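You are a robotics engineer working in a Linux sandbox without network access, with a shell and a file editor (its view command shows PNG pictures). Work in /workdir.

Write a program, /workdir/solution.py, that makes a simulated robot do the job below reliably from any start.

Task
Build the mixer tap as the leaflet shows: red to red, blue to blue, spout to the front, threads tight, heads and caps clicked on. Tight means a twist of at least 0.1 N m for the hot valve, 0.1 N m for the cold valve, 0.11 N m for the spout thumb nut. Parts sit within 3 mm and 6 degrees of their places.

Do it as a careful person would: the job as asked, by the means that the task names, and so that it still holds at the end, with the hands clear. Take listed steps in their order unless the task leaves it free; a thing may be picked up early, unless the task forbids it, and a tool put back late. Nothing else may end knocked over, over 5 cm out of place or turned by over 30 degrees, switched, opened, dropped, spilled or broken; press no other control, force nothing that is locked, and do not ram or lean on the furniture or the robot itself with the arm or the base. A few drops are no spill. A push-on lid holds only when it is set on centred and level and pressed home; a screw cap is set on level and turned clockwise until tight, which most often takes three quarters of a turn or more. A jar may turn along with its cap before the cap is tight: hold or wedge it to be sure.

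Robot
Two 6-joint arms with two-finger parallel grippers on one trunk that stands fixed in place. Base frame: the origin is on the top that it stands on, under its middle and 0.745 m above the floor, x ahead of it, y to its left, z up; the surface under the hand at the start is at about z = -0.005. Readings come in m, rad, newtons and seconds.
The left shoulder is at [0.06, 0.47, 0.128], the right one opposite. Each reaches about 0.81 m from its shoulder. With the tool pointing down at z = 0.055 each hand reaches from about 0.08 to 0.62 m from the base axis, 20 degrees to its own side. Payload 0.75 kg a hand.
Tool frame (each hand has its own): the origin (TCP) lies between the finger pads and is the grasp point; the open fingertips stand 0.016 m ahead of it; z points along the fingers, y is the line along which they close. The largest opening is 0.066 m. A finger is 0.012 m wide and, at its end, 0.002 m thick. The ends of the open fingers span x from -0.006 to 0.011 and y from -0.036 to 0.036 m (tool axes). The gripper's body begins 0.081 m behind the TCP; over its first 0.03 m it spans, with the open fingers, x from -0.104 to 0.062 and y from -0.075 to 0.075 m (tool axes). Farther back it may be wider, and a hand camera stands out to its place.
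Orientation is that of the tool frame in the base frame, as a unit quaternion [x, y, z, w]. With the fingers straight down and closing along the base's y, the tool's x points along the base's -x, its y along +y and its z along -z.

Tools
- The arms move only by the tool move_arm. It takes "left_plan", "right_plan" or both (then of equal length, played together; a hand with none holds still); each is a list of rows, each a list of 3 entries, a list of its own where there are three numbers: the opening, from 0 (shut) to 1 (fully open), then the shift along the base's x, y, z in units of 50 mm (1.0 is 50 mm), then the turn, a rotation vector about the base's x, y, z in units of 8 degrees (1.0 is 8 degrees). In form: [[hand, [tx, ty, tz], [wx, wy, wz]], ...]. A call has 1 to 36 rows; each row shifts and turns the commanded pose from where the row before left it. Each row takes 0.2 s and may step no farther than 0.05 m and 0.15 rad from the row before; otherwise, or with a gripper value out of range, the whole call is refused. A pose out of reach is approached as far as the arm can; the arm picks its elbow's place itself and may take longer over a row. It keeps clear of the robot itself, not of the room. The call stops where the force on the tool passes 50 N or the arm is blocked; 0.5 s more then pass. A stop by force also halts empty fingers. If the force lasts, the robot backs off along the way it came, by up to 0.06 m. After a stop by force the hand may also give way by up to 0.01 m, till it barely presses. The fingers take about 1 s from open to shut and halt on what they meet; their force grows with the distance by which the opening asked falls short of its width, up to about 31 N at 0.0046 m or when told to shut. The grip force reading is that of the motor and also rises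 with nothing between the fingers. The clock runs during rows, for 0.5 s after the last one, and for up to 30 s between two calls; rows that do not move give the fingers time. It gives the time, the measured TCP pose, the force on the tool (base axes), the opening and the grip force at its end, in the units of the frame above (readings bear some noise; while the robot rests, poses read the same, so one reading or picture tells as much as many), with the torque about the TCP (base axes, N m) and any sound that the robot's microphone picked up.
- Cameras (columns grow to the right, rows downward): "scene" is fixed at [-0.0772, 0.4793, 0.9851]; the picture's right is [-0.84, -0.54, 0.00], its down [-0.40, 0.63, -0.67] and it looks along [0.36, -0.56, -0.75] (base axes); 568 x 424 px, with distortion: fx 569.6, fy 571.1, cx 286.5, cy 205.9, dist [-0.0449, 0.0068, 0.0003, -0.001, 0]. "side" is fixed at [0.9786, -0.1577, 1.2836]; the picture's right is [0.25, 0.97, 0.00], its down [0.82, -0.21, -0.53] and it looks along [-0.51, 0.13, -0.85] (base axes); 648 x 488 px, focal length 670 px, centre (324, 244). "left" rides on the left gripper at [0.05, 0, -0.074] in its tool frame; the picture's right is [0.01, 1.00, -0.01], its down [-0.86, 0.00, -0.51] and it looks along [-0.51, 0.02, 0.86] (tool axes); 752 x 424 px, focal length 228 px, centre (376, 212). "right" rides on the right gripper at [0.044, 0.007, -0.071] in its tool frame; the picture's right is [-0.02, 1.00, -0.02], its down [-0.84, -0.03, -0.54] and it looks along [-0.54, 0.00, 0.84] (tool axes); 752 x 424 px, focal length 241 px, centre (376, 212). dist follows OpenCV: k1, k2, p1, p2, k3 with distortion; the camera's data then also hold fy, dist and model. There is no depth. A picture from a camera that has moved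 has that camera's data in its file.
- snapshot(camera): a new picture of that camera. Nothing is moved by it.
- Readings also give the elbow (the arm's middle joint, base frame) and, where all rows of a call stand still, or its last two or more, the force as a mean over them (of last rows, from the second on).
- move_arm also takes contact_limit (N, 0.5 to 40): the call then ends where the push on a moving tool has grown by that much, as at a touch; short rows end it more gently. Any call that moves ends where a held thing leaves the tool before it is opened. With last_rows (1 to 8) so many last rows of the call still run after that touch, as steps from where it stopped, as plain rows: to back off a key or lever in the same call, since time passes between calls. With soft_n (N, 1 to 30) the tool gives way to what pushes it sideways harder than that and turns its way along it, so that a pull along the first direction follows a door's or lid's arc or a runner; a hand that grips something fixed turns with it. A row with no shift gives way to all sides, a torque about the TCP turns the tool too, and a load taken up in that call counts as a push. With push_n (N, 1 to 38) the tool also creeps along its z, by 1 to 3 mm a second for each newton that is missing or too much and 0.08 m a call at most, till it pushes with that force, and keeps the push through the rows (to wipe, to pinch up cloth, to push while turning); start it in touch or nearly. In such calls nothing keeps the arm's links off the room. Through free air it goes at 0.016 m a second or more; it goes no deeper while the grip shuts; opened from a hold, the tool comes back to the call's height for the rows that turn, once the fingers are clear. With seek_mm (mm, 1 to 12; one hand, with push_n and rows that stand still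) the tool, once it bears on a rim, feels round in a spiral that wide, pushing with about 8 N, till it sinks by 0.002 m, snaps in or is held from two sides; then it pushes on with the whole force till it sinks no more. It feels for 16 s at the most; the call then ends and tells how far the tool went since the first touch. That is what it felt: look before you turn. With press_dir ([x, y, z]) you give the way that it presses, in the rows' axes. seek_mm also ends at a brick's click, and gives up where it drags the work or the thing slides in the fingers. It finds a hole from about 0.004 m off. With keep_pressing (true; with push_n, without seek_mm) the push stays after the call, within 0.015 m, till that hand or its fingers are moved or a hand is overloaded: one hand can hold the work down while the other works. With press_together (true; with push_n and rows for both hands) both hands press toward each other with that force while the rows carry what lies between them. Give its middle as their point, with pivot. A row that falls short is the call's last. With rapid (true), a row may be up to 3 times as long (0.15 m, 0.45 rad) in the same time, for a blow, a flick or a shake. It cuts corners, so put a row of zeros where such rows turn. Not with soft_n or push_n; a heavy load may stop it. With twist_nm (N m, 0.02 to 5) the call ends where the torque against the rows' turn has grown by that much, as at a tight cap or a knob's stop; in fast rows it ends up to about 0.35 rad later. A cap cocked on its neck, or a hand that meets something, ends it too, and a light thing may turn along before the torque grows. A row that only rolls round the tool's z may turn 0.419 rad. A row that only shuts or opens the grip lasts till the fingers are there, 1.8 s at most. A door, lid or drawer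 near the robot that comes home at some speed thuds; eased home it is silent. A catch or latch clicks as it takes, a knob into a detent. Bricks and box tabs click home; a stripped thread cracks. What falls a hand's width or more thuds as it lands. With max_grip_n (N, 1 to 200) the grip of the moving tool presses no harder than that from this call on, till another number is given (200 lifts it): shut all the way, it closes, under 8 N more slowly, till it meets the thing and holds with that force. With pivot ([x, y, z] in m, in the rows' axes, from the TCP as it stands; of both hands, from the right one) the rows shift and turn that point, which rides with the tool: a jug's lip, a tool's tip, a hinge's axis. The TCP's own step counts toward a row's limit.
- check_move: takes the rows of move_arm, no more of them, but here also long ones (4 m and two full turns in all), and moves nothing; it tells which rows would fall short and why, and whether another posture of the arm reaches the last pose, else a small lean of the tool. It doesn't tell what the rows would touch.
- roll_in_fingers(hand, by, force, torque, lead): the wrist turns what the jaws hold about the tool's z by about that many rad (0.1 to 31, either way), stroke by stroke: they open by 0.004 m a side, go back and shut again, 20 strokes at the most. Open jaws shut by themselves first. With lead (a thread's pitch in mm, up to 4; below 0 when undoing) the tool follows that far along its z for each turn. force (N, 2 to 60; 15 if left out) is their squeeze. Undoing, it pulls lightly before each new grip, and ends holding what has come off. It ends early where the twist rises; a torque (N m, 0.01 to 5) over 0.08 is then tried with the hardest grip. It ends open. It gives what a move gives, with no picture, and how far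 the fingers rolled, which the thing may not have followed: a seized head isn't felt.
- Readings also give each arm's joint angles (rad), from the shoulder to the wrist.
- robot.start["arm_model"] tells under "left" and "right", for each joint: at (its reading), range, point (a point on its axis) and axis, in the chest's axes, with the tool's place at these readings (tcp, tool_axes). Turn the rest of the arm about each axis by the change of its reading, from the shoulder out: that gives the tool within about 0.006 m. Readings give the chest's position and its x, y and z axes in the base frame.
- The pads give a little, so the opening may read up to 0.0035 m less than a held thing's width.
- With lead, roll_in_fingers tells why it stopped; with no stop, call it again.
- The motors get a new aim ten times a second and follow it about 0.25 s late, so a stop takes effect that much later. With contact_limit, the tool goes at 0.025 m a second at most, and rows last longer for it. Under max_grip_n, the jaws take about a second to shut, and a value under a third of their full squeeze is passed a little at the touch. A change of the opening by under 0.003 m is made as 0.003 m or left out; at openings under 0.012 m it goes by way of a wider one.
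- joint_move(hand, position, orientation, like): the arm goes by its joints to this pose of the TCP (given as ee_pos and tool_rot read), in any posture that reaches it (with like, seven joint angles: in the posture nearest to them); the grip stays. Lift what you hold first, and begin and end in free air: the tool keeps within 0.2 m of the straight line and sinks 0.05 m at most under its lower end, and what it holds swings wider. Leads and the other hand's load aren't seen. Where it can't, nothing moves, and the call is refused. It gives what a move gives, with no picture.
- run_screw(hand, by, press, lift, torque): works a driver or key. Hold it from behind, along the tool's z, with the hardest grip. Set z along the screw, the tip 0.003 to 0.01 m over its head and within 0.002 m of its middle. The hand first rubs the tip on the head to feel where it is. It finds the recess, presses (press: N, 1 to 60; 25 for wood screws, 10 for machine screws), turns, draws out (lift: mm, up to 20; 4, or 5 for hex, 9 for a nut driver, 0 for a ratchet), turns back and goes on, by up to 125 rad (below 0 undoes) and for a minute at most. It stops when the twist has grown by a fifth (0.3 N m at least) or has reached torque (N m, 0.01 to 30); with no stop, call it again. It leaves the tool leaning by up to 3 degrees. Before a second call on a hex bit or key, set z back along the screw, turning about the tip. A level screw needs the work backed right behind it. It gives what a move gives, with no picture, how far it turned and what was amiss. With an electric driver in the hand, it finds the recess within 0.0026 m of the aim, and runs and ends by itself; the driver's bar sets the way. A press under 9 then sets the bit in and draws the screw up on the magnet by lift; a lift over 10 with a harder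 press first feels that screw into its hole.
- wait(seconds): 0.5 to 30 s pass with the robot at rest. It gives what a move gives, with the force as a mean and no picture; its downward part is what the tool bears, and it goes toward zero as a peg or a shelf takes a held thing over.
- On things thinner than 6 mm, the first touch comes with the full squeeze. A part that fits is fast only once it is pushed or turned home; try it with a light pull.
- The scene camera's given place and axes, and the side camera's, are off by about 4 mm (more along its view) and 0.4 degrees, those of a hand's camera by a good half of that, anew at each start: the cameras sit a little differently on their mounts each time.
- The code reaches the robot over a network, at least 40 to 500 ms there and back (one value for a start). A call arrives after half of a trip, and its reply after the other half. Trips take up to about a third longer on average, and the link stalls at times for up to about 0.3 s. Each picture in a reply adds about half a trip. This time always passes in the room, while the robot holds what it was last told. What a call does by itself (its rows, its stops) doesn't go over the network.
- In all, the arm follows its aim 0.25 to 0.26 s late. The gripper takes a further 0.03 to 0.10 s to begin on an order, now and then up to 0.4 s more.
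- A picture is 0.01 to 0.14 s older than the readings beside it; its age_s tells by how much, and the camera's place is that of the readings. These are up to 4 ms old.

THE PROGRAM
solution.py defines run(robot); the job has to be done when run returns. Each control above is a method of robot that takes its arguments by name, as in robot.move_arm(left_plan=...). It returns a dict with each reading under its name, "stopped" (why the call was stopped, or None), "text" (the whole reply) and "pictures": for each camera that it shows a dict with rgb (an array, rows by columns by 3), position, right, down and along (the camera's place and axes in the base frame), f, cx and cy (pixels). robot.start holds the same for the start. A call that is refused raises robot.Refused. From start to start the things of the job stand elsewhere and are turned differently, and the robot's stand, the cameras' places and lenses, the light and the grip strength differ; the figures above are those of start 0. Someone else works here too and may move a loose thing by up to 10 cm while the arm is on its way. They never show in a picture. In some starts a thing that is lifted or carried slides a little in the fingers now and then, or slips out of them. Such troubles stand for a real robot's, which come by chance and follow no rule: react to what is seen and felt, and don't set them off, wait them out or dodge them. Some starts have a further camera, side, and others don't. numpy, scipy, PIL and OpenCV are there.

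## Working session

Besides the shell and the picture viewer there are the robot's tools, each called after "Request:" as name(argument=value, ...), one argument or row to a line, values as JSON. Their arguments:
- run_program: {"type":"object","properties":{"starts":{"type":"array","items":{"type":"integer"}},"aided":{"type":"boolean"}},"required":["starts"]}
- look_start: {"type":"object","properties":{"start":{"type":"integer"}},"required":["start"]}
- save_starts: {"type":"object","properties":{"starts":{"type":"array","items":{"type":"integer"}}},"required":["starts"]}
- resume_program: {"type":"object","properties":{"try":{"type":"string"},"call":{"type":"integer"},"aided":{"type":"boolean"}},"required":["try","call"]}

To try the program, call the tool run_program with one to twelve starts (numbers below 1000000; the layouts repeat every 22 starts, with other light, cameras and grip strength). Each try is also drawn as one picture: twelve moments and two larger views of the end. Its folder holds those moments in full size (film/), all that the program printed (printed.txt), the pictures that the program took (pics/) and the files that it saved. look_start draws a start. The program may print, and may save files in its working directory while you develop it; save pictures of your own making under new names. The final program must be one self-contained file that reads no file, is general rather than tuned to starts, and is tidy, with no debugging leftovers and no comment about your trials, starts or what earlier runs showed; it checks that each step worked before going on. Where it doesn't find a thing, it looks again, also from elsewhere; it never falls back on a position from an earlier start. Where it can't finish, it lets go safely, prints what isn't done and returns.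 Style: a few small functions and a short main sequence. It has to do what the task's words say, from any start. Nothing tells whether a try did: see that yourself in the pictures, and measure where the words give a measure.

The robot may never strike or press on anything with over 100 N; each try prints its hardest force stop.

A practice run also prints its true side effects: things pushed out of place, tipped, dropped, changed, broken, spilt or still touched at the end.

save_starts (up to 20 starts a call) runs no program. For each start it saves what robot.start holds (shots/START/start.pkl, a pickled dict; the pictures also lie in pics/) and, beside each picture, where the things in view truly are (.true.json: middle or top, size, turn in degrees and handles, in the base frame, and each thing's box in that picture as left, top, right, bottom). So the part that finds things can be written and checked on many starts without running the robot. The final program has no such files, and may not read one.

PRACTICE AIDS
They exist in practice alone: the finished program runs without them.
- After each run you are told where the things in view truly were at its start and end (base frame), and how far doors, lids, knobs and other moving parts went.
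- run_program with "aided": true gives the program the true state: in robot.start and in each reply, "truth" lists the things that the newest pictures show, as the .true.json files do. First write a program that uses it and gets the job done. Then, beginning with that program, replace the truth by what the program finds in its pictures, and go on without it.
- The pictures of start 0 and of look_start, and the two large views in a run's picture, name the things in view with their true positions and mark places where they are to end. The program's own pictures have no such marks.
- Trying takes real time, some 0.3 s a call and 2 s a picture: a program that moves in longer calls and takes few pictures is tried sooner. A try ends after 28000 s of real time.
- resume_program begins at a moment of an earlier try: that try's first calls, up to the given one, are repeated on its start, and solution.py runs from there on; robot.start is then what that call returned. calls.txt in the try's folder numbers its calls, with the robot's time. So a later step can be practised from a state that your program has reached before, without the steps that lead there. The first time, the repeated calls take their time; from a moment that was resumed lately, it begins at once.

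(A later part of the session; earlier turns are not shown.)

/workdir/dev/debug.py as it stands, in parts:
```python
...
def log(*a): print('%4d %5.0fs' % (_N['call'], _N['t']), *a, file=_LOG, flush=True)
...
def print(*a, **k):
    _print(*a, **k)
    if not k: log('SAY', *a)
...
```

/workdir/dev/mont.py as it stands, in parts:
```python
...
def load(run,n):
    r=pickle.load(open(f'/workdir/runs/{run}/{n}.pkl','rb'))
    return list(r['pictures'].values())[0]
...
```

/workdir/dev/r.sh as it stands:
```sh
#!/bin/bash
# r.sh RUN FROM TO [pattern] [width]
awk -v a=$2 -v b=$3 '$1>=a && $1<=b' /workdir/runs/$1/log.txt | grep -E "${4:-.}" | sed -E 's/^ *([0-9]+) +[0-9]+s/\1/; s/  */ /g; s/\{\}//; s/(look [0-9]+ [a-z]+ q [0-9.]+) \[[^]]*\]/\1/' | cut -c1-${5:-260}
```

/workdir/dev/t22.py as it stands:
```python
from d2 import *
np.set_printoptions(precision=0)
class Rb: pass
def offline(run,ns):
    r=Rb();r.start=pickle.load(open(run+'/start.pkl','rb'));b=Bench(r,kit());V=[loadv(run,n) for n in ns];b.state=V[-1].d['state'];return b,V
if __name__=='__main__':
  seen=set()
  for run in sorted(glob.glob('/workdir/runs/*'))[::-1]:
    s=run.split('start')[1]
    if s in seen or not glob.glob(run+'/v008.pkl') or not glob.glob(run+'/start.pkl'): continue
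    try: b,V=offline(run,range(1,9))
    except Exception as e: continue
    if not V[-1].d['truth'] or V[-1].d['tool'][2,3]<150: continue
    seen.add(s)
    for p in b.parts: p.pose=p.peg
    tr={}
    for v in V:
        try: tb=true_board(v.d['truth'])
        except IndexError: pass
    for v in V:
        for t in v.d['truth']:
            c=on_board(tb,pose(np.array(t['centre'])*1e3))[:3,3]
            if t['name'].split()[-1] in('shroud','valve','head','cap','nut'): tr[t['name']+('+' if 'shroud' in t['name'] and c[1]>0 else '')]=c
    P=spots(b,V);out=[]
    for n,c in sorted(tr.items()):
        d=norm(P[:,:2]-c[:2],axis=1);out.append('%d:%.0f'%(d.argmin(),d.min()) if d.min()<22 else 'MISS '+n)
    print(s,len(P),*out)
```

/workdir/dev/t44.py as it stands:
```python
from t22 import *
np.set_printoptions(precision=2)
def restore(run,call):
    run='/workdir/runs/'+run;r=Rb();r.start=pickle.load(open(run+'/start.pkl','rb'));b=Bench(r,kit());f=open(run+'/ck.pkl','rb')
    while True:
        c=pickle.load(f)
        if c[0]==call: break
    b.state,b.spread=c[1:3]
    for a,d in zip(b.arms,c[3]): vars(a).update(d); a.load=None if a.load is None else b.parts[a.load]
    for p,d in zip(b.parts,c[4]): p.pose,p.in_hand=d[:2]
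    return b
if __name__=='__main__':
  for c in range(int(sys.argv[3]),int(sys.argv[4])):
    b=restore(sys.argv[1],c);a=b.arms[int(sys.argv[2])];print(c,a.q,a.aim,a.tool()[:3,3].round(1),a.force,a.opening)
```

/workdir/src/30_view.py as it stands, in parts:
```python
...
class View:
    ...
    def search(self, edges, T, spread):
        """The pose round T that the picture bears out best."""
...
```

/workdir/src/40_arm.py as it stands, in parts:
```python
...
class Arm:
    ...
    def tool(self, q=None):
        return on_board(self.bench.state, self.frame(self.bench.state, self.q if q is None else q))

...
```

```bash
cd /workdir/dev && ./r.sh 045_start25 300 452 "creep|grip|sink|SAY|ROLL|PLAN" 420 | head -60
```

```text
300 creep -0.9 -0.2 4.0 | 0.7 -0.2 1.3 | -0.1 0.8 -0.5
307 ROLL 17 11 8 11 12 12
312 creep 0.6 -0.5 12.9 | -0.4 0.1 9.1 | -0.1 -0.3 6.5 | -0.0 -0.8 4.4 | -0.5 -0.0 0.4
314 grip 0.0 {'max_grip_n': 200} -> 27.2 32.9 tool [ -0.6 89. 110.2] scale 0.956
330 ROLL 8 10 11 13 12 14 13 9 13 11 18 14 12 10 14
331 grip 46.5  -> 46.1 0.1 tool [ 2.7 89.9 106.9] scale 0.956
336 creep -0.1 -0.2 4.0 | 0.1 -0.3 1.4 | 0.1 -0.1 0.5
338 grip 0.0 {'max_grip_n': 200} -> 24.1 33.2 tool [ 0.4 89.4 112.8] scale 0.956
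354 ROLL 8 11 11 10 10 13 14 9 8 14 11 13 11 12 10
355 grip 46.5  -> 46.1 0.0 tool [ 0.1 90.6 115.5] scale 0.956
362 creep 1.6 1.8 2.9 | 0.7 -0.1 4.7 | 0.5 -1.2 4.8 | 0.5 -1.2 -2.2 | -0.3 -0.4 -4.2
364 grip 0.0 {'max_grip_n': 200} -> 24.1 32.9 tool [ 0.2 88.9 105.6] scale 0.956
380 ROLL 10 12 11 12 12 12 14 11 11 4 9 12 10 12 9
381 grip 46.5  -> 46.1 0.2 tool [ 1. 88.8 104.9] scale 0.956
386 creep -0.6 -2.3 6.1 | 0.1 0.2 2.0 | 0.2 0.1 0.1
388 grip 0.0 {'max_grip_n': 200} -> 24.1 33.5 tool [ 0.3 90.3 111.5] scale 0.956
404 ROLL 12 12 11 16 16 14 13 11 8 10 12 6 12 21 63
405 grip 46.5  -> 47.1 0.0 tool [ 1. 90.8 110.6] scale 0.956
409 creep -1.6 1.7 2.9 | -0.6 0.4 9.3
411 grip 0.0 {'max_grip_n': 200} -> 6.4 32.8 tool [ -0.6 90.8 118.9] scale 0.956
411 SAY hot valve: it is not on its thread
414 grip 22.4  -> 22.4 0.2 tool [ -0.7 91.4 116.9] scale 0.956
417 grip 66.0  -> 66.0 0.0 tool [ -1.4 93.7 148.8] scale 0.956
426 creep -1.3 0.8 5.7 | -0.6 -0.2 2.9 | -0.2 -0.7 0.6 | -0.8 0.2 -2.8
433 ROLL 8 8 10 8 8 5
438 creep -0.7 -0.3 12.4 | 0.5 -0.6 9.7 | -0.4 0.7 4.8 | -0.5 1.1 -1.6 | -0.5 0.8 -0.1
440 grip 0.0 {'max_grip_n': 200} -> 25.5 32.7 tool [ 0.7 90.3 108.5] scale 0.956
442 ROLL 45
443 grip 46.5  -> 46.9 0.0 tool [ -0.2 86.5 109.3] scale 0.956
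448 creep -0.3 0.6 4.7 | -1.3 1.1 0.0 | -0.3 -0.1 6.4
450 grip 0.0 {'max_grip_n': 200} -> 21.7 33.3 tool [ 0.4 89.5 114.2] scale 0.956
450 SAY hot valve: it is not on its thread
```

```bash
cd /workdir/dev && cat > t49.py <<'E'
from t44 import *
np.set_printoptions(precision=0)
run='/workdir/runs/'+sys.argv[1];f=open(run+'/ck.pkl','rb');b=restore(sys.argv[1],int(sys.argv[3]))
while True:
    c=pickle.load(f)
    if c[0]>=int(sys.argv[4]): break
    if c[0]>=int(sys.argv[3]):
        d=c[3][int(sys.argv[2])];b.state=c[1];A=b.arms[int(sys.argv[2])];print(c[0],'aim',d['aim'][[1,2,4]]*1e3,'q',d['q'][[1,2,4]]*1e3,'q-aim',(d['q']-d['aim'])[[1,2,4]]*1e3,'sag',d['sag'][[1,2]]*1e3,'z %.1f aimz %.1f'%(A.tool(d['q'])[2,3],A.tool(d['aim'])[2,3]),d['force'])
E
python t49.py 045_start25 0 402 412; python t49.py 045_start25 0 433 451;python t49.py 045_start25 0 354 365
```

```text
402 aim [ 692.  793. 1593.] q [ 725.  781. 1605.] q-aim [ 33. -12.  13.] sag [ 35. -10.] z 110.6 aimz 125.3 [-4.  6.  1.]
403 aim [ 692.  793. 1593.] q [ 725.  779. 1604.] q-aim [ 33. -13.  11.] sag [ 35. -10.] z 110.7 aimz 125.3 [-2.  2. -0.]
404 aim [ 690.  789. 1593.] q [ 725.  780. 1604.] q-aim [ 35. -10.  11.] sag [ 35. -10.] z 110.7 aimz 127.5 [-2.  1. -0.]
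405 aim [ 690.  789. 1593.] q [ 726.  779. 1607.] q-aim [ 35. -10.  14.] sag [ 35. -10.] z 110.6 aimz 127.5 [-2.  5. -3.]
406 aim [ 705.  750. 1627.] q [ 731.  748. 1629.] q-aim [26. -2.  2.] sag [35. -9.] z 117.2 aimz 131.4 [ 5. -8.  2.]
407 aim [ 703.  770. 1625.] q [ 731.  769. 1626.] q-aim [28. -1.  1.] sag [34. -0.] z 110.7 aimz 126.4 [  6. -10.   3.]
408 aim [ 703.  770. 1625.] q [ 730.  770. 1627.] q-aim [28.  0.  2.] sag [34. -0.] z 110.8 aimz 126.5 [  6. -10.   3.]
409 aim [ 719.  736. 1642.] q [ 730.  749. 1638.] q-aim [11. 13. -4.] sag [20.  6.] z 117.2 aimz 127.8 [-7. 13. -4.]
410 aim [ 710.  743. 1640.] q [ 730.  744. 1646.] q-aim [20.  1.  7.] sag [20.  6.] z 119.0 aimz 130.7 [-7. 12. -3.]
411 aim [ 710.  743. 1640.] q [ 731.  743. 1645.] q-aim [21. -0.  5.] sag [20.  6.] z 118.9 aimz 130.7 [-2.  6. -0.]
433 aim [ 712.  730. 1640.] q [ 727.  740. 1643.] q-aim [14. 11.  3.] sag [25.  7.] z 122.0 aimz 133.6 [-8. 12. -4.]
434 aim [ 712.  730. 1640.] q [ 727.  739. 1645.] q-aim [14. 10.  5.] sag [25.  7.] z 122.3 aimz 133.5 [-8. 12. -4.]
435 aim [ 703.  748. 1631.] q [ 727.  747. 1634.] q-aim [24. -1.  3.] sag [25.  6.] z 119.6 aimz 133.0 [ 1. -2.  1.]
436 aim [ 699.  758. 1625.] q [ 727.  764. 1627.] q-aim [27.  5.  2.] sag [25. 12.] z 114.7 aimz 131.8 [  6. -12.   2.]
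437 aim [ 700.  770. 1613.] q [ 727.  784. 1610.] q-aim [26. 14. -3.] sag [25. 21.] z 108.3 aimz 127.9 [ 2. -4. -1.]
438 aim [ 712.  753. 1618.] q [ 727.  778. 1614.] q-aim [15. 25. -4.] sag [24. 18.] z 109.8 aimz 126.6 [-4.  8. -4.]
439 aim [ 703.  760. 1615.] q [ 727.  783. 1604.] q-aim [ 24.  23. -12.] sag [24. 18.] z 108.6 aimz 129.5 [  8. -13.   3.]
440 aim [ 703.  760. 1615.] q [ 727.  782. 1605.] q-aim [ 24.  23. -10.] sag [24. 18.] z 108.5 aimz 129.5 [  7. -12.   1.]
441 aim [ 703.  760. 1615.] q [ 727.  781. 1601.] q-aim [ 24.  21. -14.] sag [24. 18.] z 109.2 aimz 129.5 [-6.  9. -6.]
442 aim [ 703.  762. 1603.] q [ 728.  777. 1602.] q-aim [26. 15. -1.] sag [24. 18.] z 109.4 aimz 129.0 [ 2. -3.  0.]
443 aim [ 703.  762. 1603.] q [ 728.  778. 1598.] q-aim [25. 16. -5.] sag [24. 18.] z 109.3 aimz 129.0 [  7. -14.   1.]
444 aim [ 716.  717. 1650.] q [ 729.  728. 1649.] q-aim [13. 11. -1.] sag [23. 10.] z 124.6 aimz 135.5 [-4.  9. -3.]
445 aim [ 716.  748. 1632.] q [ 730.  761. 1626.] q-aim [14. 13. -6.] sag [22. 16.] z 113.6 aimz 125.7 [ 3. -1.  1.]
446 aim [ 716.  748. 1632.] q [ 730.  759. 1629.] q-aim [14. 11. -3.] sag [22. 16.] z 114.1 aimz 125.8 [ 3. -1.  1.]
447 aim [ 716.  757. 1622.] q [ 729.  776. 1618.] q-aim [13. 19. -4.] sag [22. 26.] z 109.4 aimz 122.5 [-1.  3. -2.]
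448 aim [ 733.  715. 1647.] q [ 734.  748. 1637.] q-aim [  0.  32. -10.] sag [ 9. 25.] z 115.8 aimz 126.0 [-6. 14. -4.]
449 aim [ 724.  722. 1644.] q [ 734.  746. 1641.] q-aim [10. 24. -3.] sag [ 9. 25.] z 115.9 aimz 128.9 [-6. 12. -3.]
450 aim [ 724.  722. 1644.] q [ 734.  752. 1629.] q-aim [  9.  30. -15.] sag [11. 14.] z 114.2 aimz 128.9 [-1.  2.  1.]
354 aim [ 703.  761. 1619.] q [ 731.  766. 1618.] q-aim [27.  5. -1.] sag [27.  5.] z 111.9 aimz 128.9 [-2.  5. -0.]
355 aim [ 703.  761. 1619.] q [ 730.  756. 1630.] q-aim [27. -6. 11.] sag [27.  5.] z 115.5 aimz 128.9 [-5.  9. -4.]
356 aim [ 717.  724. 1648.] q [ 743.  709. 1659.] q-aim [ 26. -15.  10.] sag [ 32. -10.] z 123.0 aimz 133.0 [ 0. -1.  2.]
357 aim [ 692.  767. 1623.] q [ 741.  748. 1637.] q-aim [ 50. -19.  13.] sag [ 35. -10.] z 111.7 aimz 133.8 [ 10. -16.   3.]
358 aim [ 692.  767. 1623.] q [ 740.  749. 1637.] q-aim [ 49. -19.  14.] sag [ 35. -10.] z 111.8 aimz 133.6 [ 10. -16.   3.]
359 aim [ 701.  756. 1625.] q [ 741.  742. 1639.] q-aim [ 40. -14.  14.] sag [ 35. -10.] z 113.6 aimz 131.6 [-3.  6. -4.]
360 aim [ 698.  768. 1616.] q [ 741.  741. 1636.] q-aim [ 43. -27.  21.] sag [ 35. -10.] z 113.7 aimz 129.5 [ 1.  0. -2.]
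361 aim [ 691.  790. 1600.] q [ 741.  764. 1616.] q-aim [ 49. -27.  15.] sag [ 35. -10.] z 106.7 aimz 126.3 [  8. -10.   1.]
362 aim [ 686.  800. 1596.] q [ 739.  773. 1612.] q-aim [ 53. -26.  16.] sag [ 35. -10.] z 104.7 aimz 126.4 [  9. -16.   3.]
363 aim [ 704.  783. 1599.] q [ 738.  774. 1609.] q-aim [ 34. -10.  10.] sag [ 35. -10.] z 105.1 aimz 121.5 [-2.  4. -3.]
364 aim [ 704.  783. 1599.] q [ 739.  771. 1610.] q-aim [ 35. -13.  12.] sag [ 35. -10.] z 105.6 aimz 121.5 [-3.  5.  0.]
```

```bash
cd /workdir/dev && python -c "import matplotlib; print(matplotlib.__version__)"; python t49.py 045_start25 0 292 354 | cut -c1-150
```

```text
292 aim [ 388. 1604. 1253.] q [ 424. 1614. 1252.] q-aim [36. 10. -1.] sag [23.  6.] z 209.2 aimz 232.3 [ 3. -0. -6.]
293 aim [ 552. 1033. 1541.] q [ 558. 1053. 1537.] q-aim [ 7. 20. -3.] sag [23.  6.] z 185.3 aimz 194.9 [-9.  8. -2.]
294 aim [ 702.  459. 1828.] q [ 710.  476. 1828.] q-aim [ 8. 17. -0.] sag [23.  6.] z 216.0 aimz 226.0 [-7. 13. -5.]
295 aim [ 750.  611. 1747.] q [ 776.  596. 1763.] q-aim [ 26. -15.  16.] sag [30. -2.] z 142.3 aimz 152.6 [-7. 15. -5.]
296 aim [ 750.  611. 1747.] q [ 777.  593. 1764.] q-aim [ 27. -17.  17.] sag [30. -2.] z 139.1 aimz 149.3 [-7. 15. -5.]
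297 aim [ 697.  733. 1647.] q [ 740.  726. 1656.] q-aim [43. -7.  9.] sag [33. -1.] z 119.0 aimz 141.4 [  9. -17.   3.]
298 aim [ 697.  733. 1647.] q [ 740.  727. 1656.] q-aim [43. -6. 10.] sag [33. -1.] z 118.9 aimz 141.5 [  9. -17.   3.]
299 aim [ 696.  745. 1635.] q [ 740.  735. 1645.] q-aim [ 44. -10.  10.] sag [35. -3.] z 116.2 aimz 138.3 [ 10. -15.   2.]
300 aim [ 693.  755. 1629.] q [ 734.  752. 1636.] q-aim [41. -3.  7.] sag [32.  4.] z 114.4 aimz 136.9 [ 10. -17.   3.]
301 aim [ 693.  755. 1629.] q [ 731.  756. 1629.] q-aim [38.  1.  0.] sag [32.  4.] z 114.7 aimz 136.9 [  9. -16.   2.]
302 aim [ 693.  755. 1629.] q [ 730.  755. 1638.] q-aim [38.  0.  9.] sag [32.  4.] z 115.5 aimz 136.9 [-2.  2. -4.]
303 aim [ 693.  755. 1629.] q [ 730.  758. 1630.] q-aim [37.  3.  1.] sag [32.  4.] z 114.7 aimz 136.9 [  8. -16.   2.]
304 aim [ 693.  755. 1629.] q [ 728.  763. 1630.] q-aim [35.  8.  1.] sag [32.  4.] z 114.5 aimz 136.9 [  9. -17.   2.]
305 aim [ 693.  755. 1629.] q [ 725.  763. 1636.] q-aim [32.  8.  7.] sag [32.  4.] z 116.0 aimz 136.9 [-2.  3. -3.]
306 aim [ 693.  755. 1629.] q [ 725.  757. 1638.] q-aim [32.  2.  9.] sag [32.  4.] z 117.9 aimz 136.9 [-2.  6. -5.]
307 aim [ 710.  734. 1635.] q [ 726.  739. 1640.] q-aim [16.  5.  5.] sag [28.  1.] z 122.9 aimz 133.6 [-1.  3.  0.]
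308 aim [ 710.  734. 1635.] q [ 726.  738. 1642.] q-aim [16.  4.  7.] sag [28.  1.] z 122.8 aimz 133.3 [-1.  3.  0.]
309 aim [ 698.  752. 1629.] q [ 726.  751. 1635.] q-aim [27. -1.  6.] sag [28.  6.] z 119.0 aimz 134.3 [  6. -10.   3.]
310 aim [ 697.  763. 1618.] q [ 726.  760. 1625.] q-aim [28. -4.  7.] sag [28.  3.] z 116.4 aimz 131.3 [ 5. -9.  3.]
311 aim [ 695.  774. 1609.] q [ 726.  766. 1617.] q-aim [31. -8.  8.] sag [28. -1.] z 114.3 aimz 129.2 [ 5. -9.  3.]
312 aim [ 692.  785. 1602.] q [ 726.  779. 1610.] q-aim [34. -6.  7.] sag [28.  1.] z 110.3 aimz 127.7 [  6. -12.   2.]
313 aim [ 698.  778. 1605.] q [ 726.  779. 1610.] q-aim [28.  1.  5.] sag [28.  1.] z 110.2 aimz 126.4 [ 2. -3.  0.]
314 aim [ 698.  778. 1605.] q [ 726.  778. 1607.] q-aim [28.  0.  3.] sag [28.  1.] z 110.2 aimz 126.4 [ 3. -7.  2.]
315 aim [ 698.  778. 1605.] q [ 724.  783. 1604.] q-aim [26.  5. -1.] sag [28.  1.] z 110.0 aimz 126.4 [ 1. -4. -0.]
316 aim [ 698.  778. 1605.] q [ 723.  784. 1603.] q-aim [25.  6. -2.] sag [28.  1.] z 109.9 aimz 126.4 [ 2. -5.  1.]
317 aim [ 698.  778. 1605.] q [ 727.  778. 1608.] q-aim [29. -0.  4.] sag [28.  1.] z 109.9 aimz 126.4 [-1.  0.  0.]
318 aim [ 698.  778. 1605.] q [ 726.  780. 1607.] q-aim [28.  2.  2.] sag [28.  1.] z 109.8 aimz 126.4 [ 1. -4. -0.]
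319 aim [ 698.  778. 1605.] q [ 725.  781. 1606.] q-aim [27.  4.  1.] sag [28.  1.] z 109.8 aimz 126.4 [ 2. -4.  0.]
320 aim [ 698.  778. 1605.] q [ 725.  782. 1606.] q-aim [27.  4.  1.] sag [28.  1.] z 109.7 aimz 126.4 [ 2. -4. -1.]
321 aim [ 698.  778. 1605.] q [ 725.  782. 1605.] q-aim [27.  5.  0.] sag [28.  1.] z 109.7 aimz 126.4 [ 2. -4. -1.]
322 aim [ 698.  778. 1605.] q [ 725.  782. 1612.] q-aim [27.  4.  7.] sag [28.  1.] z 109.7 aimz 126.4 [-5.  7. -1.]
323 aim [ 698.  778. 1605.] q [ 725.  783. 1611.] q-aim [27.  6.  6.] sag [28.  1.] z 109.5 aimz 126.4 [ 4. -8.  3.]
324 aim [ 698.  778. 1605.] q [ 726.  780. 1614.] q-aim [28.  2. 10.] sag [28.  1.] z 109.6 aimz 126.4 [-2.  2.  0.]
325 aim [ 698.  778. 1605.] q [ 726.  781. 1611.] q-aim [28.  3.  7.] sag [28.  1.] z 109.4 aimz 126.4 [ 4. -8.  3.]
326 aim [ 698.  778. 1605.] q [ 725.  782. 1608.] q-aim [27.  4.  3.] sag [28.  1.] z 109.7 aimz 126.4 [-2.  4. -0.]
327 aim [ 698.  778. 1605.] q [ 726.  782. 1603.] q-aim [28.  4. -2.] sag [28.  1.] z 109.0 aimz 126.4 [ 3. -5.  0.]
328 aim [ 698.  778. 1605.] q [ 725.  785. 1598.] q-aim [27.  7. -7.] sag [28.  1.] z 108.9 aimz 126.4 [ 5. -7.  2.]
329 aim [ 698.  778. 1605.] q [ 724.  787. 1595.] q-aim [ 26.   9. -10.] sag [28.  1.] z 109.1 aimz 126.4 [-3.  6. -1.]
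330 aim [ 696.  785. 1590.] q [ 722.  790. 1591.] q-aim [26.  4.  1.] sag [28.  1.] z 108.9 aimz 125.3 [  9. -15.   6.]
331 aim [ 696.  785. 1590.] q [ 721.  798. 1584.] q-aim [25. 13. -6.] sag [28.  1.] z 106.9 aimz 125.3 [  8. -12.   3.]
332 aim [ 711.  735. 1639.] q [ 731.  738. 1645.] q-aim [20.  3.  6.] sag [28. -2.] z 120.1 aimz 132.5 [ 1.  2. -1.]
333 aim [ 710.  756. 1627.] q [ 732.  759. 1624.] q-aim [22.  3. -3.] sag [28.  5.] z 113.1 aimz 126.6 [ 5. -8.  3.]
334 aim [ 710.  756. 1627.] q [ 732.  758. 1626.] q-aim [23.  2. -1.] sag [28.  5.] z 113.4 aimz 126.9 [ 5. -8.  3.]
335 aim [ 709.  769. 1615.] q [ 731.  768. 1615.] q-aim [22. -1.  1.] sag [27.  6.] z 110.8 aimz 123.3 [ 4. -8.  2.]
336 aim [ 707.  774. 1611.] q [ 731.  772. 1613.] q-aim [24. -2.  2.] sag [27.  5.] z 109.9 aimz 122.6 [ 4. -8.  2.]
337 aim [ 704.  767. 1614.] q [ 732.  758. 1629.] q-aim [28. -9. 15.] sag [27.  5.] z 113.8 aimz 126.9 [-6.  9. -4.]
338 aim [ 704.  767. 1614.] q [ 732.  762. 1620.] q-aim [28. -6.  6.] sag [27.  5.] z 112.8 aimz 126.9 [  6. -11.   4.]
339 aim [ 704.  767. 1614.] q [ 731.  763. 1619.] q-aim [27. -4.  5.] sag [27.  5.] z 112.7 aimz 126.9 [ 3. -6.  1.]
340 aim [ 704.  767. 1614.] q [ 731.  763. 1619.] q-aim [27. -4.  5.] sag [27.  5.] z 112.7 aimz 126.9 [ 3. -8.  3.]
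341 aim [ 704.  767. 1614.] q [ 731.  764. 1619.] q-aim [27. -4.  5.] sag [27.  5.] z 112.6 aimz 126.9 [ 5. -8.  2.]
342 aim [ 704.  767. 1614.] q [ 731.  764. 1618.] q-aim [27. -3.  4.] sag [27.  5.] z 112.5 aimz 126.9 [  7. -12.   6.]
343 aim [ 704.  767. 1614.] q [ 734.  758. 1624.] q-aim [ 31. -10.  10.] sag [27.  5.] z 112.5 aimz 126.9 [-2.  2. -1.]
344 aim [ 704.  767. 1614.] q [ 732.  762. 1620.] q-aim [28. -5.  6.] sag [27.  5.] z 112.4 aimz 126.9 [ 4. -7.  3.]
345 aim [ 704.  767. 1614.] q [ 732.  763. 1621.] q-aim [28. -5.  7.] sag [27.  5.] z 112.4 aimz 126.9 [ 0. -2.  0.]
346 aim [ 704.  767. 1614.] q [ 732.  763. 1621.] q-aim [28. -5.  7.] sag [27.  5.] z 112.3 aimz 126.9 [ 1. -3.  0.]
347 aim [ 704.  767. 1614.] q [ 729.  767. 1618.] q-aim [26. -0.  4.] sag [27.  5.] z 112.3 aimz 126.9 [ 2. -3.  2.]
348 aim [ 704.  767. 1614.] q [ 731.  764. 1621.] q-aim [28. -3.  7.] sag [27.  5.] z 112.3 aimz 126.9 [  8. -14.   6.]
349 aim [ 704.  767. 1614.] q [ 728.  770. 1615.] q-aim [24.  3.  2.] sag [27.  5.] z 112.1 aimz 126.9 [ 4. -8.  2.]
350 aim [ 704.  767. 1614.] q [ 728.  771. 1615.] q-aim [24.  4.  1.] sag [27.  5.] z 112.0 aimz 126.9 [  6. -13.   6.]
351 aim [ 704.  767. 1614.] q [ 731.  765. 1619.] q-aim [27. -2.  5.] sag [27.  5.] z 112.0 aimz 126.9 [ 2. -5.  0.]
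352 aim [ 704.  767. 1614.] q [ 731.  766. 1618.] q-aim [27. -2.  4.] sag [27.  5.] z 112.0 aimz 126.9 [-2.  4.  0.]
353 aim [ 704.  767. 1614.] q [ 731.  766. 1618.] q-aim [27. -2.  4.] sag [27.  5.] z 111.9 aimz 126.9 [-4.  8.  0.]Traceback (most recent call last):
  File "<string>", line 1, in <module>
    import matplotlib; print(matplotlib.__version__)
    ^^^^^^^^^^^^^^^^^
ModuleNotFoundError: No module named 'matplotlib'
```

```bash
cd /workdir/dev && ./r.sh 045_start25 990 1135 "creep|grip|sink|SAY|FEEL|PLAN" 420 | head -30;  python t49.py 045_start25 0 1003 1022 | cut -c1-150
```

```text
993 creep -0.6 -0.5 5.7 | 0.8 -0.5 1.7 | 0.5 -0.8 -0.5
997 creep 0.5 -1.0 4.7 | 1.0 -0.1 3.9 | 0.5 -0.1 -1.0 | 0.2 -0.2 -1.0
999 sink 0.2 -0.2 4.0 | 0.1 0.2 3.9 | 0.1 0.5 3.9
1031 FEEL False 32 [ 1. -0.2 -0. ]
1037 creep -0.6 -0.1 9.6 | -0.4 -0.0 6.4 | -0.3 -0.0 3.5 | 0.1 -0.6 -1.3
1047 creep 0.4 -0.9 3.9 | 1.1 -0.2 2.3 | 1.0 -0.1 2.3 | 0.5 0.7 1.4 | -0.7 0.1 -1.0 | -0.8 -0.3 -0.5 | -0.7 -0.1 1.2 | -0.2 0.4 0.5 | 0.1 0.7 -1.2 | -0.2 -0.2 -1.3
1049 sink -0.2 -0.2 3.7 | 0.0 0.5 3.6 | 0.2 0.7 3.5
1081 FEEL False 32 [1. 0.5 0.2]
1087 creep 0.5 0.6 7.4 | 0.5 0.4 3.4 | 0.0 -0.3 0.7 | 0.4 0.1 -1.2
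1096 creep 0.6 -0.1 3.9 | 0.4 -0.4 -0.3 | -0.0 -0.6 -0.3 | -0.2 -0.5 -0.1 | -0.9 -0.1 1.0 | 0.1 1.2 3.4 | -0.2 0.6 1.1 | -0.1 0.8 1.0 | -0.1 -0.2 -0.5
1098 sink -0.1 -0.2 4.5 | -0.1 -0.1 3.5 | -0.3 0.1 3.4
1130 FEEL False 32 [2.1 0.2 0.2]
1131 SAY hot cap: it does not go in
1003 aim [-344. 1599. 1869.] q [-336. 1598. 1872.] q-aim [ 8. -1.  3.] sag [19.  7.] z 309.8 aimz 311.5 [ 2. -1.  4.]
1004 aim [-344. 1599. 1869.] q [-336. 1598. 1872.] q-aim [ 8. -1.  3.] sag [19.  7.] z 309.8 aimz 311.5 [ 2. -1.  4.]
1005 aim [-344. 1599. 1869.] q [-336. 1598. 1872.] q-aim [ 8. -1.  3.] sag [19.  7.] z 309.8 aimz 311.5 [ 2. -1.  4.]
1006 aim [-344. 1599. 1869.] q [-336. 1598. 1872.] q-aim [ 8. -1.  3.] sag [19.  7.] z 309.8 aimz 311.5 [ 2. -1.  4.]
1007 aim [-344. 1599. 1869.] q [-336. 1598. 1872.] q-aim [ 8. -1.  3.] sag [19.  7.] z 309.8 aimz 311.5 [ 2. -1.  4.]
1008 aim [-344. 1599. 1869.] q [-336. 1598. 1872.] q-aim [ 8. -1.  3.] sag [19.  7.] z 309.8 aimz 311.5 [ 2. -1.  4.]
1009 aim [-344. 1599. 1869.] q [-336. 1598. 1872.] q-aim [ 8. -1.  3.] sag [19.  7.] z 309.8 aimz 311.5 [ 2. -1.  4.]
1010 aim [-344. 1599. 1869.] q [-336. 1598. 1872.] q-aim [ 8. -1.  3.] sag [19.  7.] z 309.8 aimz 311.5 [ 2. -1.  4.]
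1011 aim [-344. 1599. 1869.] q [-336. 1598. 1872.] q-aim [ 8. -1.  3.] sag [19.  7.] z 309.8 aimz 311.5 [ 2. -1.  4.]
1012 aim [-344. 1599. 1869.] q [-336. 1598. 1872.] q-aim [ 8. -1.  3.] sag [19.  7.] z 309.8 aimz 311.5 [ 2. -1.  4.]
1013 aim [-344. 1599. 1869.] q [-336. 1598. 1872.] q-aim [ 8. -1.  3.] sag [19.  7.] z 309.8 aimz 311.5 [ 2. -1.  4.]
1014 aim [-344. 1599. 1869.] q [-336. 1598. 1872.] q-aim [ 8. -1.  3.] sag [19.  7.] z 309.8 aimz 311.5 [ 2. -1.  4.]
1015 aim [-344. 1599. 1869.] q [-336. 1598. 1872.] q-aim [ 8. -1.  3.] sag [19.  7.] z 309.8 aimz 311.5 [ 2. -1.  4.]
1016 aim [-344. 1599. 1869.] q [-336. 1598. 1872.] q-aim [ 8. -1.  3.] sag [19.  7.] z 309.8 aimz 311.5 [ 2. -1.  4.]
1017 aim [-344. 1599. 1869.] q [-336. 1598. 1872.] q-aim [ 8. -1.  3.] sag [19.  7.] z 309.8 aimz 311.5 [ 2. -1.  4.]
1018 aim [-344. 1599. 1869.] q [-336. 1598. 1872.] q-aim [ 8. -1.  3.] sag [19.  7.] z 309.8 aimz 311.5 [ 2. -1.  4.]
1019 aim [-344. 1599. 1869.] q [-336. 1598. 1872.] q-aim [ 8. -1.  3.] sag [19.  7.] z 309.8 aimz 311.5 [ 2. -1.  4.]
1020 aim [-344. 1599. 1869.] q [-336. 1598. 1872.] q-aim [ 8. -1.  3.] sag [19.  7.] z 309.8 aimz 311.5 [ 2. -1.  4.]
1021 aim [-344. 1599. 1869.] q [-336. 1598. 1872.] q-aim [ 8. -1.  3.] sag [19.  7.] z 309.8 aimz 311.5 [ 2. -1.  4.]
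```

```bash
cd /workdir/dev && python t49.py 045_start25 1 991 1004 | cut -c1-150;  python t49.py 045_start25 1 1044 1052 | cut -c1-150; ./r.sh 045_start25 1136 1420 "sink|SAY|FEEL|PLAN|PRESS" 220 | head -30
```

```text
991 aim [ 510.  948. 1489.] q [ 543.  959. 1487.] q-aim [33. 11. -3.] sag [25. 13.] z 169.1 aimz 192.0 [10. 12.  4.]
992 aim [ 510.  963. 1475.] q [ 543.  971. 1473.] q-aim [33.  8. -2.] sag [25. 15.] z 165.0 aimz 187.1 [ 8. 12.  3.]
993 aim [ 507.  974. 1465.] q [ 540.  983. 1464.] q-aim [33.  9. -1.] sag [24. 16.] z 162.8 aimz 185.3 [ 9. 12.  2.]
994 aim [ 507.  974. 1465.] q [ 538.  987. 1461.] q-aim [31. 13. -4.] sag [24. 16.] z 163.1 aimz 185.4 [ 9. 12.  2.]
995 aim [ 508.  988. 1450.] q [ 538.  990. 1453.] q-aim [30.  2.  3.] sag [24.  9.] z 162.3 aimz 180.7 [8. 9. 4.]
996 aim [ 505. 1000. 1441.] q [ 538. 1005. 1441.] q-aim [33.  4.  0.] sag [24. 11.] z 157.4 aimz 178.1 [ 8. 11.  3.]
997 aim [ 505. 1001. 1440.] q [ 535. 1011. 1436.] q-aim [30.  9. -4.] sag [21. 16.] z 157.4 aimz 178.1 [10. 13.  3.]
998 aim [ 504. 1016. 1427.] q [ 531. 1019. 1427.] q-aim [27.  3.  0.] sag [21. 16.] z 157.3 aimz 174.0 [ 9. 10.  4.]
999 aim [ 503. 1030. 1415.] q [ 529. 1023. 1422.] q-aim [26. -7.  7.] sag [21. 16.] z 157.3 aimz 170.1 [ 8. 10.  6.]
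1000 aim [ 511. 1024. 1413.] q [ 527. 1029. 1414.] q-aim [17.  5.  1.] sag [21. 16.] z 156.9 aimz 168.1 [7. 8. 8.]
1001 aim [ 518. 1025. 1413.] q [ 527. 1028. 1418.] q-aim [10.  3.  5.] sag [21. 16.] z 156.9 aimz 163.6 [-6. -9. -0.]
1002 aim [ 515. 1027. 1412.] q [ 527. 1028. 1418.] q-aim [13.  1.  6.] sag [21. 16.] z 156.9 aimz 164.6 [-1. -2.  2.]
1003 aim [ 506. 1030. 1411.] q [ 527. 1030. 1415.] q-aim [21. -0.  4.] sag [21. 16.] z 156.8 aimz 168.3 [7. 9. 7.]
1044 aim [ 540.  965. 1469.] q [ 554.  971. 1476.] q-aim [14.  6.  7.] sag [23. -1.] z 159.4 aimz 170.1 [-8. -9. -2.]
1045 aim [ 542.  964. 1468.] q [ 558.  964. 1480.] q-aim [17.  1. 12.] sag [26. -6.] z 158.8 aimz 169.3 [ -9. -11.  -4.]
1046 aim [ 534.  976. 1464.] q [ 558.  971. 1473.] q-aim [24. -6.  9.] sag [26.  1.] z 157.0 aimz 169.3 [5. 5. 3.]
1047 aim [ 528.  975. 1470.] q [ 559.  970. 1478.] q-aim [30. -6.  7.] sag [26.  1.] z 157.0 aimz 172.6 [3. 4. 2.]
1048 aim [ 531.  989. 1455.] q [ 557.  975. 1470.] q-aim [ 26. -14.  15.] sag [26.  1.] z 156.8 aimz 167.1 [ 7. 10.  7.]
1049 aim [ 530. 1001. 1444.] q [ 551.  985. 1459.] q-aim [ 22. -16.  15.] sag [26.  1.] z 156.7 aimz 163.9 [3. 4. 7.]
1050 aim [ 527. 1002. 1433.] q [ 550.  989. 1454.] q-aim [ 23. -13.  21.] sag [26.  1.] z 156.9 aimz 166.2 [2. 3. 5.]
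1051 aim [ 535. 1002. 1433.] q [ 547.  995. 1444.] q-aim [11. -7. 11.] sag [26.  1.] z 156.8 aimz 160.9 [-3. -5.  5.]
1148 sink 0.5 1.2 10.7 | 0.5 1.3 10.7 | 0.5 1.4 10.5
1162 sink -0.2 2.0 5.0 | -0.1 2.1 5.0 | -0.1 2.1 5.0
1166 PLAN hot cap [-220.2 63.5 -7.0 lean 1.5 to 31] cost 2.3 right hand [1.3 0.0 -6.3 lean 20.0 to 180] q [1.4 0.8 1. 0.1 1.7 0.1] to [0.0 90.0 150.0 lean 0.0 to 0] 2.7s
1202 sink 0.5 -0.2 5.4 | 0.6 -0.0 5.3 | 0.7 0.1 5.2
1234 FEEL False 32 [ 0.7 0.6 -0.1]
1258 sink 0.3 -0.1 5.5 | 0.5 -0.0 5.4 | 0.6 0.6 5.3
1290 FEEL False 32 [ 0.6 0.4 -0.2]
1305 sink 0.0 0.3 5.2 | -0.0 0.2 5.1 | 0.1 0.1 5.0
1337 FEEL False 32 [1.3 0.5 0.3]
1338 SAY hot cap: it does not go in
1357 sink -0.3 0.6 11.3 | -0.2 1.5 8.5 | -0.1 2.0 6.4 | -0.1 2.1 6.4
1361 PLAN hot cap [-220.8 71.5 -5.7 lean 1.4 to -95] cost 2.3 right hand [-4.4 0.0 -6.8 lean 10.0 to 0] q [ 1.4 0.5 1.6 0.1 0.9 -0.4] to [0.0 90.0 150.0 lean 0.0 to 0] 2.6s
1395 sink 0.1 -0.5 3.8 | 0.1 -0.6 -0.7
1420 PRESS hot cap -1.3 F 20 snap
1420 PLAN cold cap [-103.3 -53.7 -0.5 lean 0.0 to 84] cost 1.3 right hand [-2.5 0.0 -7.0 lean 0.0 to 180] q [ 1.1 0.3 1.9 0. 1. -0.9] to [0.0 -90.0 150.0 lean 0.0 to 0] 2.1s
```

```bash
cd /workdir/dev && ./r.sh 045_start25 971 1050 "look|inspect|PLAN|grip|sight" 220 | head -30; ./r.sh 045_start25 1375 1400 "look|inspect|PLAN|grip|sight" 220 | head; cat c.py
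```

```text
971 PLAN hot cap [-98.1 16.9 -0.6 lean 0.0 to -72] cost 2.4 right hand [1.3 0.0 -6.3 lean 20.0 to 180] q [ 1.3 0.6 1.3 -0.2 1.5 -0.7] to [0.0 90.0 150.0 lean 0.0 to 0] 3.3s
974 look 120 right q 0.81 tool [-105.8 26.2 54. ]
974 sight [-98.1 16.9 -0.6 lean 0.0 to -72] -> [-98.7 15.7 -0.5 lean 0.0 to 0] q 0.80 hot cap
976 look 121 right q 0.92 tool [-97.3 15.5 26.3]
976 sight [-98.7 15.7 -0.5 lean 0.0 to 0] -> [-98.8 16.0 -0.4 lean 0.0 to 0] q 0.83 hot cap
982 grip 0.0 {'max_grip_n': 200} -> 19.2 33.2 tool [-99.8 16.7 6.3] scale 0.956
984 look 122 right q 0.85 tool [-100.4 15.4 47.4]
984 inspect [1.2 0.0 -6.7 lean 19.8 to -180] -> [-1.0 -0.0 -2.0 lean 21.0 to -180] q 0.58 0.94 open 19.2 at [-99.6 14.0 45.9 lean 0.8 to -26]
990 look 123 right q 0.82 tool [ -0.2 89.4 188.1]
990 inspect [-1.0 -0.0 -2.0 lean 21.0 to -180] -> [-0.9 -0.1 -3.9 lean 20.8 to -180] q 0.58 0.83 open 19.2 at [-1.4 91.2 184.7 lean 0.2 to 78]
994 look 124 right q 0.79 tool [ 1.7 87.2 163.1]
994 inspect [-0.9 -0.1 -3.9 lean 20.8 to -180] -> [-0.9 -0.2 -4.0 lean 20.8 to -180] q 0.79 0.81 open 19.2 at [0.5 89.0 159.7 lean 0.2 to -156]
1033 look 125 right q 0.81 tool [ -0.3 88.3 180.7]
1033 inspect [-0.9 -0.2 -4.0 lean 20.8 to -180] -> [-0.8 -0.2 -3.9 lean 20.8 to -180] q 0.67 0.80 open 19.2 at [-1.6 90.1 177.3 lean 0.4 to -72]
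1038 look 126 right q 0.79 tool [ 1.4 87.5 162.1]
1038 inspect [-0.8 -0.2 -3.9 lean 20.8 to -180] -> [-0.6 -0.0 -3.7 lean 20.8 to -180] q 0.79 0.54 open 19.2 at [0.4 89.1 158.9 lean 0.4 to 49]
1375 look 150 right q 0.78 tool [-219.9 72.9 42.7]
1375 inspect [-3.8 0.0 -6.6 lean 10.0 to -1] -> [-2.6 0.0 -10.1 lean 12.0 to -1] q 0.51 0.90 open 19.5 at [-219.7 72.3 32.3 lean 1.3 to 126]
1379 look 151 right q 0.69 tool [ -4.8 88.8 199.9]
1379 inspect [-2.6 0.0 -10.1 lean 12.0 to -1] -> [-2.5 0.1 -10.3 lean 12.0 to -1] q 0.91 0.93 open 19.5 at [-5.1 88.6 189.4 lean 0.7 to 0]
1383 look 152 right q 0.67 tool [ 0.4 90.1 170.3]
1383 inspect [-2.5 0.1 -10.3 lean 12.0 to -1] -> [-2.6 0.0 -10.2 lean 12.0 to -1] q 0.67 0.93 open 19.5 at [0.1 89.7 159.8 lean 0.5 to 56]
1397 grip 35.5  -> 35.5 0.1 tool [ 0.5 90. 159.9] scale 0.957
1399 look 153 right q 0.70 tool [ -1.8 85.8 202. ]
1399 sight [0.1 89.4 149.3 lean 0.4 to 70] -> [0.1 89.0 149.7 lean 0.3 to 46] q 0.79 hot cap
from d2 import *
# c.py zoom half run:view:part ... : crops round a part with its model
K=kit();L=[];z=int(sys.argv[1]);h=int(sys.argv[2])
for a in sys.argv[3:]:
    *r,n,i=a.split(':');run=r[0] if r else run;i=int(i)
    v=loadv(run,int(n));T=v.d['poses'][i];T=K[i].seat if T is None else T
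    u,w=v.pixels(apply(inv(v.T),apply(T,Z*K[i].hold))).astype(int)
    L.append(draw(v,[(v.edges([(K[i].shape,T)],FIXED,pose(),6),pose())],z,(u-h,w-h,u+h,w+h),run+':'+n))
grid(L,max(1,1510//L[0].shape[1]) if len(L)*L[0].shape[1]>1510 else len(L))
```

```bash
cd /workdir/dev && python c.py 4 60 045_start25:121:8 122:8 123:8 124:8 126:8 152:8
```

```text
(no output)
```

View /workdir/v/a.png

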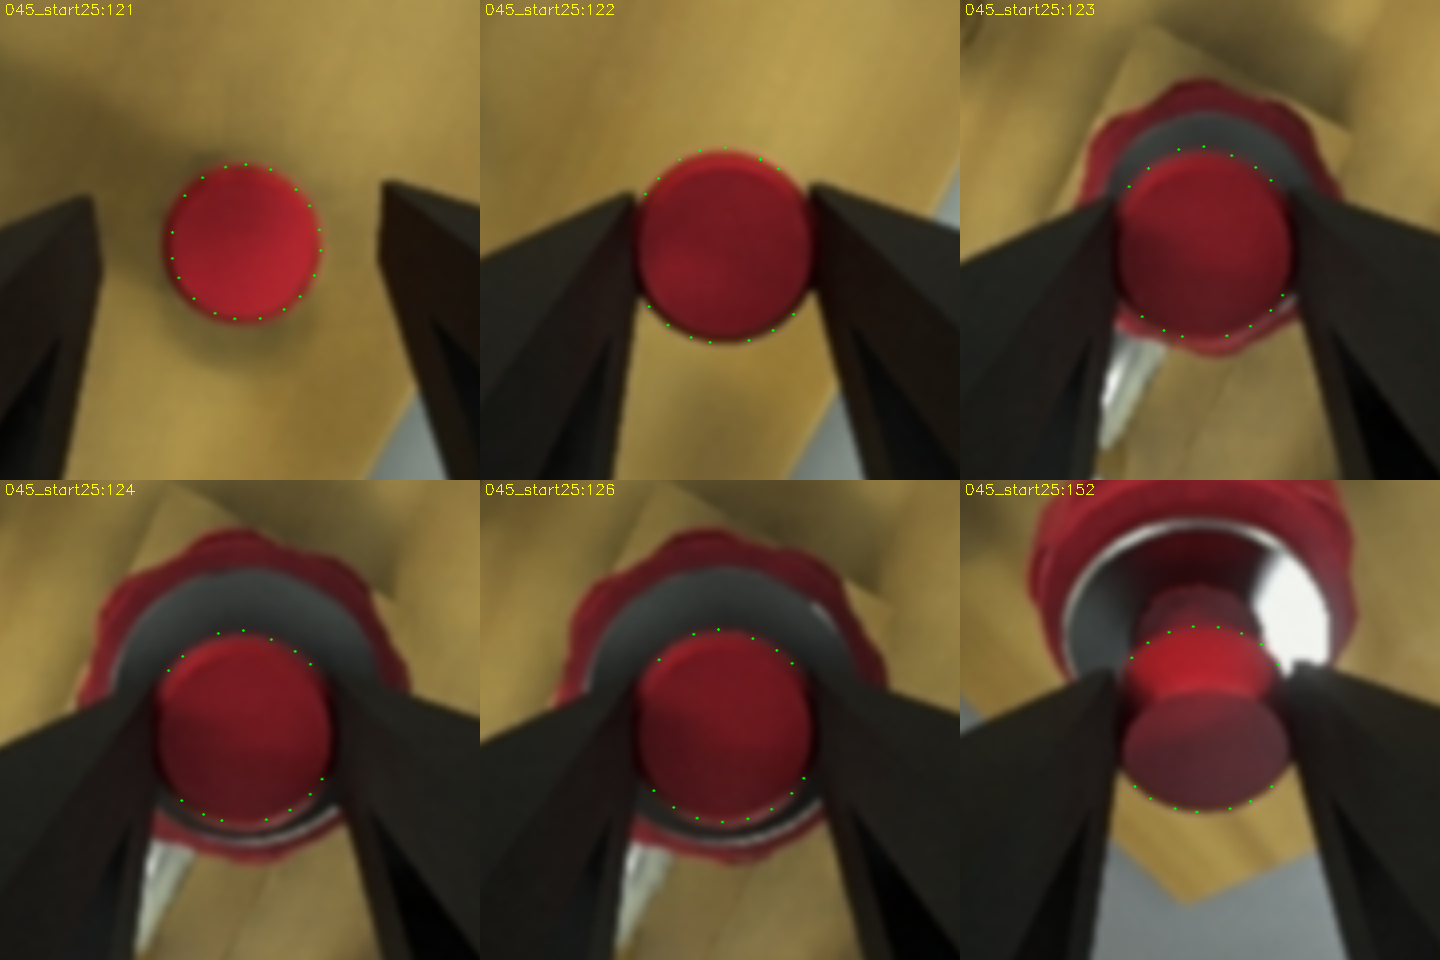

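```bash
cd /workdir/dev && cat > t50.py <<'E'
import re,glob,sys,collections,numpy as np
D=collections.defaultdict(list)
for f in sorted(glob.glob('/workdir/runs/'+sys.argv[1]+'*/log.txt')):
    name=None;cur=None
    for l in open(f):
        m=re.search(r'PLAN (.*?) \[',l)
        if m: name=m[1].split()[-1];cur=None
        m=re.search(r'look (\d+)',l)
        if m: n=m[1]
        m=re.search(r'inspect \[(\S+) (\S+) (\S+) lean (\S+) to (\S+)\] -> \[(\S+) (\S+) (\S+) ',l)
        if m:
            v=list(map(float,m.groups()))
            if cur is None: cur=[f.split('/')[-2].replace('_start','_'),n,v[3]*np.cos(np.radians(v[4])),v[0],v[2],0,0,None];D[name].append(cur)
            if cur[7] is None: cur[5:7]=v[5]-cur[3],v[7]-cur[4]
        if '  sink' in l and cur and cur[7] is None: cur[7]=float(l.split()[-1])
for k in sys.argv[2:]:
    print(k,' ; '.join('%.0f: %.1f %.1f s%.1f'%(c[2],c[5],c[6],c[7]) for c in sorted(D[k],key=lambda c:c[2]) if c[7] is not None))
E
python t50.py '04[345]' cap head nut shroud
```

```text
cap -20: -1.7 1.0 s3.3 ; -20: -2.3 4.8 s5.2 ; -20: -2.1 2.7 s3.9 ; -10: -0.9 0.5 s1.5 ; -10: -0.8 0.8 s3.1 ; -10: -0.8 0.0 s0.9 ; -10: -0.9 -0.1 s3.5 ; -10: -0.2 0.8 s0.4 ; -10: -0.3 0.4 s0.5 ; -1: 0.0 -0.6 s0.2 ; -1: 0.5 -0.6 s0.6 ; -1: 0.2 -0.2 s0.6 ; -1: 0.4 -0.3 s-0.1 ; -1: 0.0 -0.1 s0.6 ; -0: 1.5 -6.8 s0.7 ; -0: -0.2 -0.5 s-0.1 ; -0: -0.5 -0.1 s1.0 ; -0: -0.5 0.2 s0.8 ; -0: -0.1 -0.5 s1.8 ; -0: -0.7 0.8 s1.4 ; -0: -0.2 -0.3 s-0.6 ; -0: 0.0 -0.6 s0.5 ; -0: -0.6 0.0 s1.3 ; -0: -0.2 -0.4 s-0.0 ; -0: -0.3 -0.1 s0.7 ; 0: 0.1 -0.1 s0.7 ; 0: -0.4 -0.4 s0.2 ; 0: -0.7 -0.3 s-0.1 ; 10: -0.5 -0.3 s0.6 ; 10: 1.2 -3.6 s-0.7 ; 10: 0.1 -1.4 s-0.4
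head -40: -1.0 -1.6 s1.6 ; -40: 0.9 -2.2 s11.6 ; -40: 0.0 -0.1 s25.0 ; -30: -1.6 -1.8 s14.7 ; -30: 0.6 -0.4 s8.1 ; -30: -2.1 -1.9 s6.2 ; -30: -0.1 -0.6 s11.3 ; -30: 0.8 0.1 s10.4 ; -29: -2.0 -3.4 s16.4 ; -21: 0.1 -0.8 s0.5 ; -20: 3.6 2.8 s18.4 ; -20: -0.2 0.2 s0.1 ; -20: -1.4 0.2 s8.0 ; -20: -2.3 0.1 s16.7 ; -20: 0.0 -0.7 s-1.8 ; -20: 0.1 -0.6 s0.6 ; -20: -2.3 0.2 s13.4 ; -10: 0.2 -0.1 s1.3 ; -10: -0.4 1.4 s9.1 ; -10: 5.3 1.8 s4.4 ; -10: -0.1 0.6 s8.1 ; -10: 0.0 0.0 s8.5 ; -10: -0.8 -0.5 s9.1 ; -10: 0.1 -0.3 s10.6 ; -1: 0.9 -0.1 s1.5 ; -0: 1.0 -1.1 s1.4 ; -0: 0.3 -0.1 s0.7 ; -0: 0.7 0.7 s2.0 ; -0: 0.7 -0.1 s1.4 ; -0: 1.3 0.6 s0.8 ; 0: 0.9 0.1 s0.7 ; 0: 1.4 -0.5 s15.7 ; 0: -0.3 0.3 s12.7 ; 50: -0.2 -0.8 s21.1 ; 50: -0.7 -0.7 s16.3
nut -30: 0.6 -0.2 s0.7 ; -20: -0.7 0.8 s0.8 ; -11: 0.2 -0.2 s0.5 ; -1: -0.5 -1.3 s1.8 ; -0: 0.0 -0.3 s-0.3 ; -0: -0.7 1.5 s0.2 ; -0: 0.0 -0.6 s0.2 ; 0: 0.5 -0.3 s-0.2 ; 0: -0.2 -0.5 s0.4 ; 0: 0.0 0.1 s1.6 ; 0: -0.1 0.5 s0.8 ; 0: 1.1 -0.7 s0.2
shroud -30: 0.0 0.8 s0.6 ; -30: -0.1 -1.4 s0.6 ; -30: 0.5 0.2 s0.3 ; -30: 0.3 0.5 s1.2 ; -20: -1.1 1.6 s0.3 ; -20: -0.8 0.5 s0.3 ; -20: -1.2 1.0 s0.9 ; -20: -0.5 0.2 s0.8 ; -19: -1.0 0.6 s1.0 ; -11: 0.2 0.7 s0.7 ; -10: -0.8 0.1 s0.9 ; -10: 0.6 0.1 s-0.0 ; -10: 0.1 -0.4 s0.1 ; -10: 0.6 1.1 s-0.2 ; -10: -0.2 1.1 s-0.0 ; -10: -0.4 0.5 s0.6 ; -10: -0.7 0.3 s0.3 ; -10: 0.0 0.2 s0.2 ; -10: 0.3 0.6 s0.7 ; -1: -0.5 0.7 s0.6 ; -1: 0.4 0.4 s0.1 ; -0: 0.2 0.5 s-0.2 ; -0: -0.1 0.4 s0.6 ; -0: 0.6 0.8 s1.0 ; -0: 0.0 0.1 s-1.0 ; -0: 0.7 0.6 s10.7 ; -0: -0.1 0.5 s0.4 ; 0: 0.5 0.5 s1.1 ; 0: -0.2 0.7 s0.4 ; 0: -0.5 0.1 s1.1
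```

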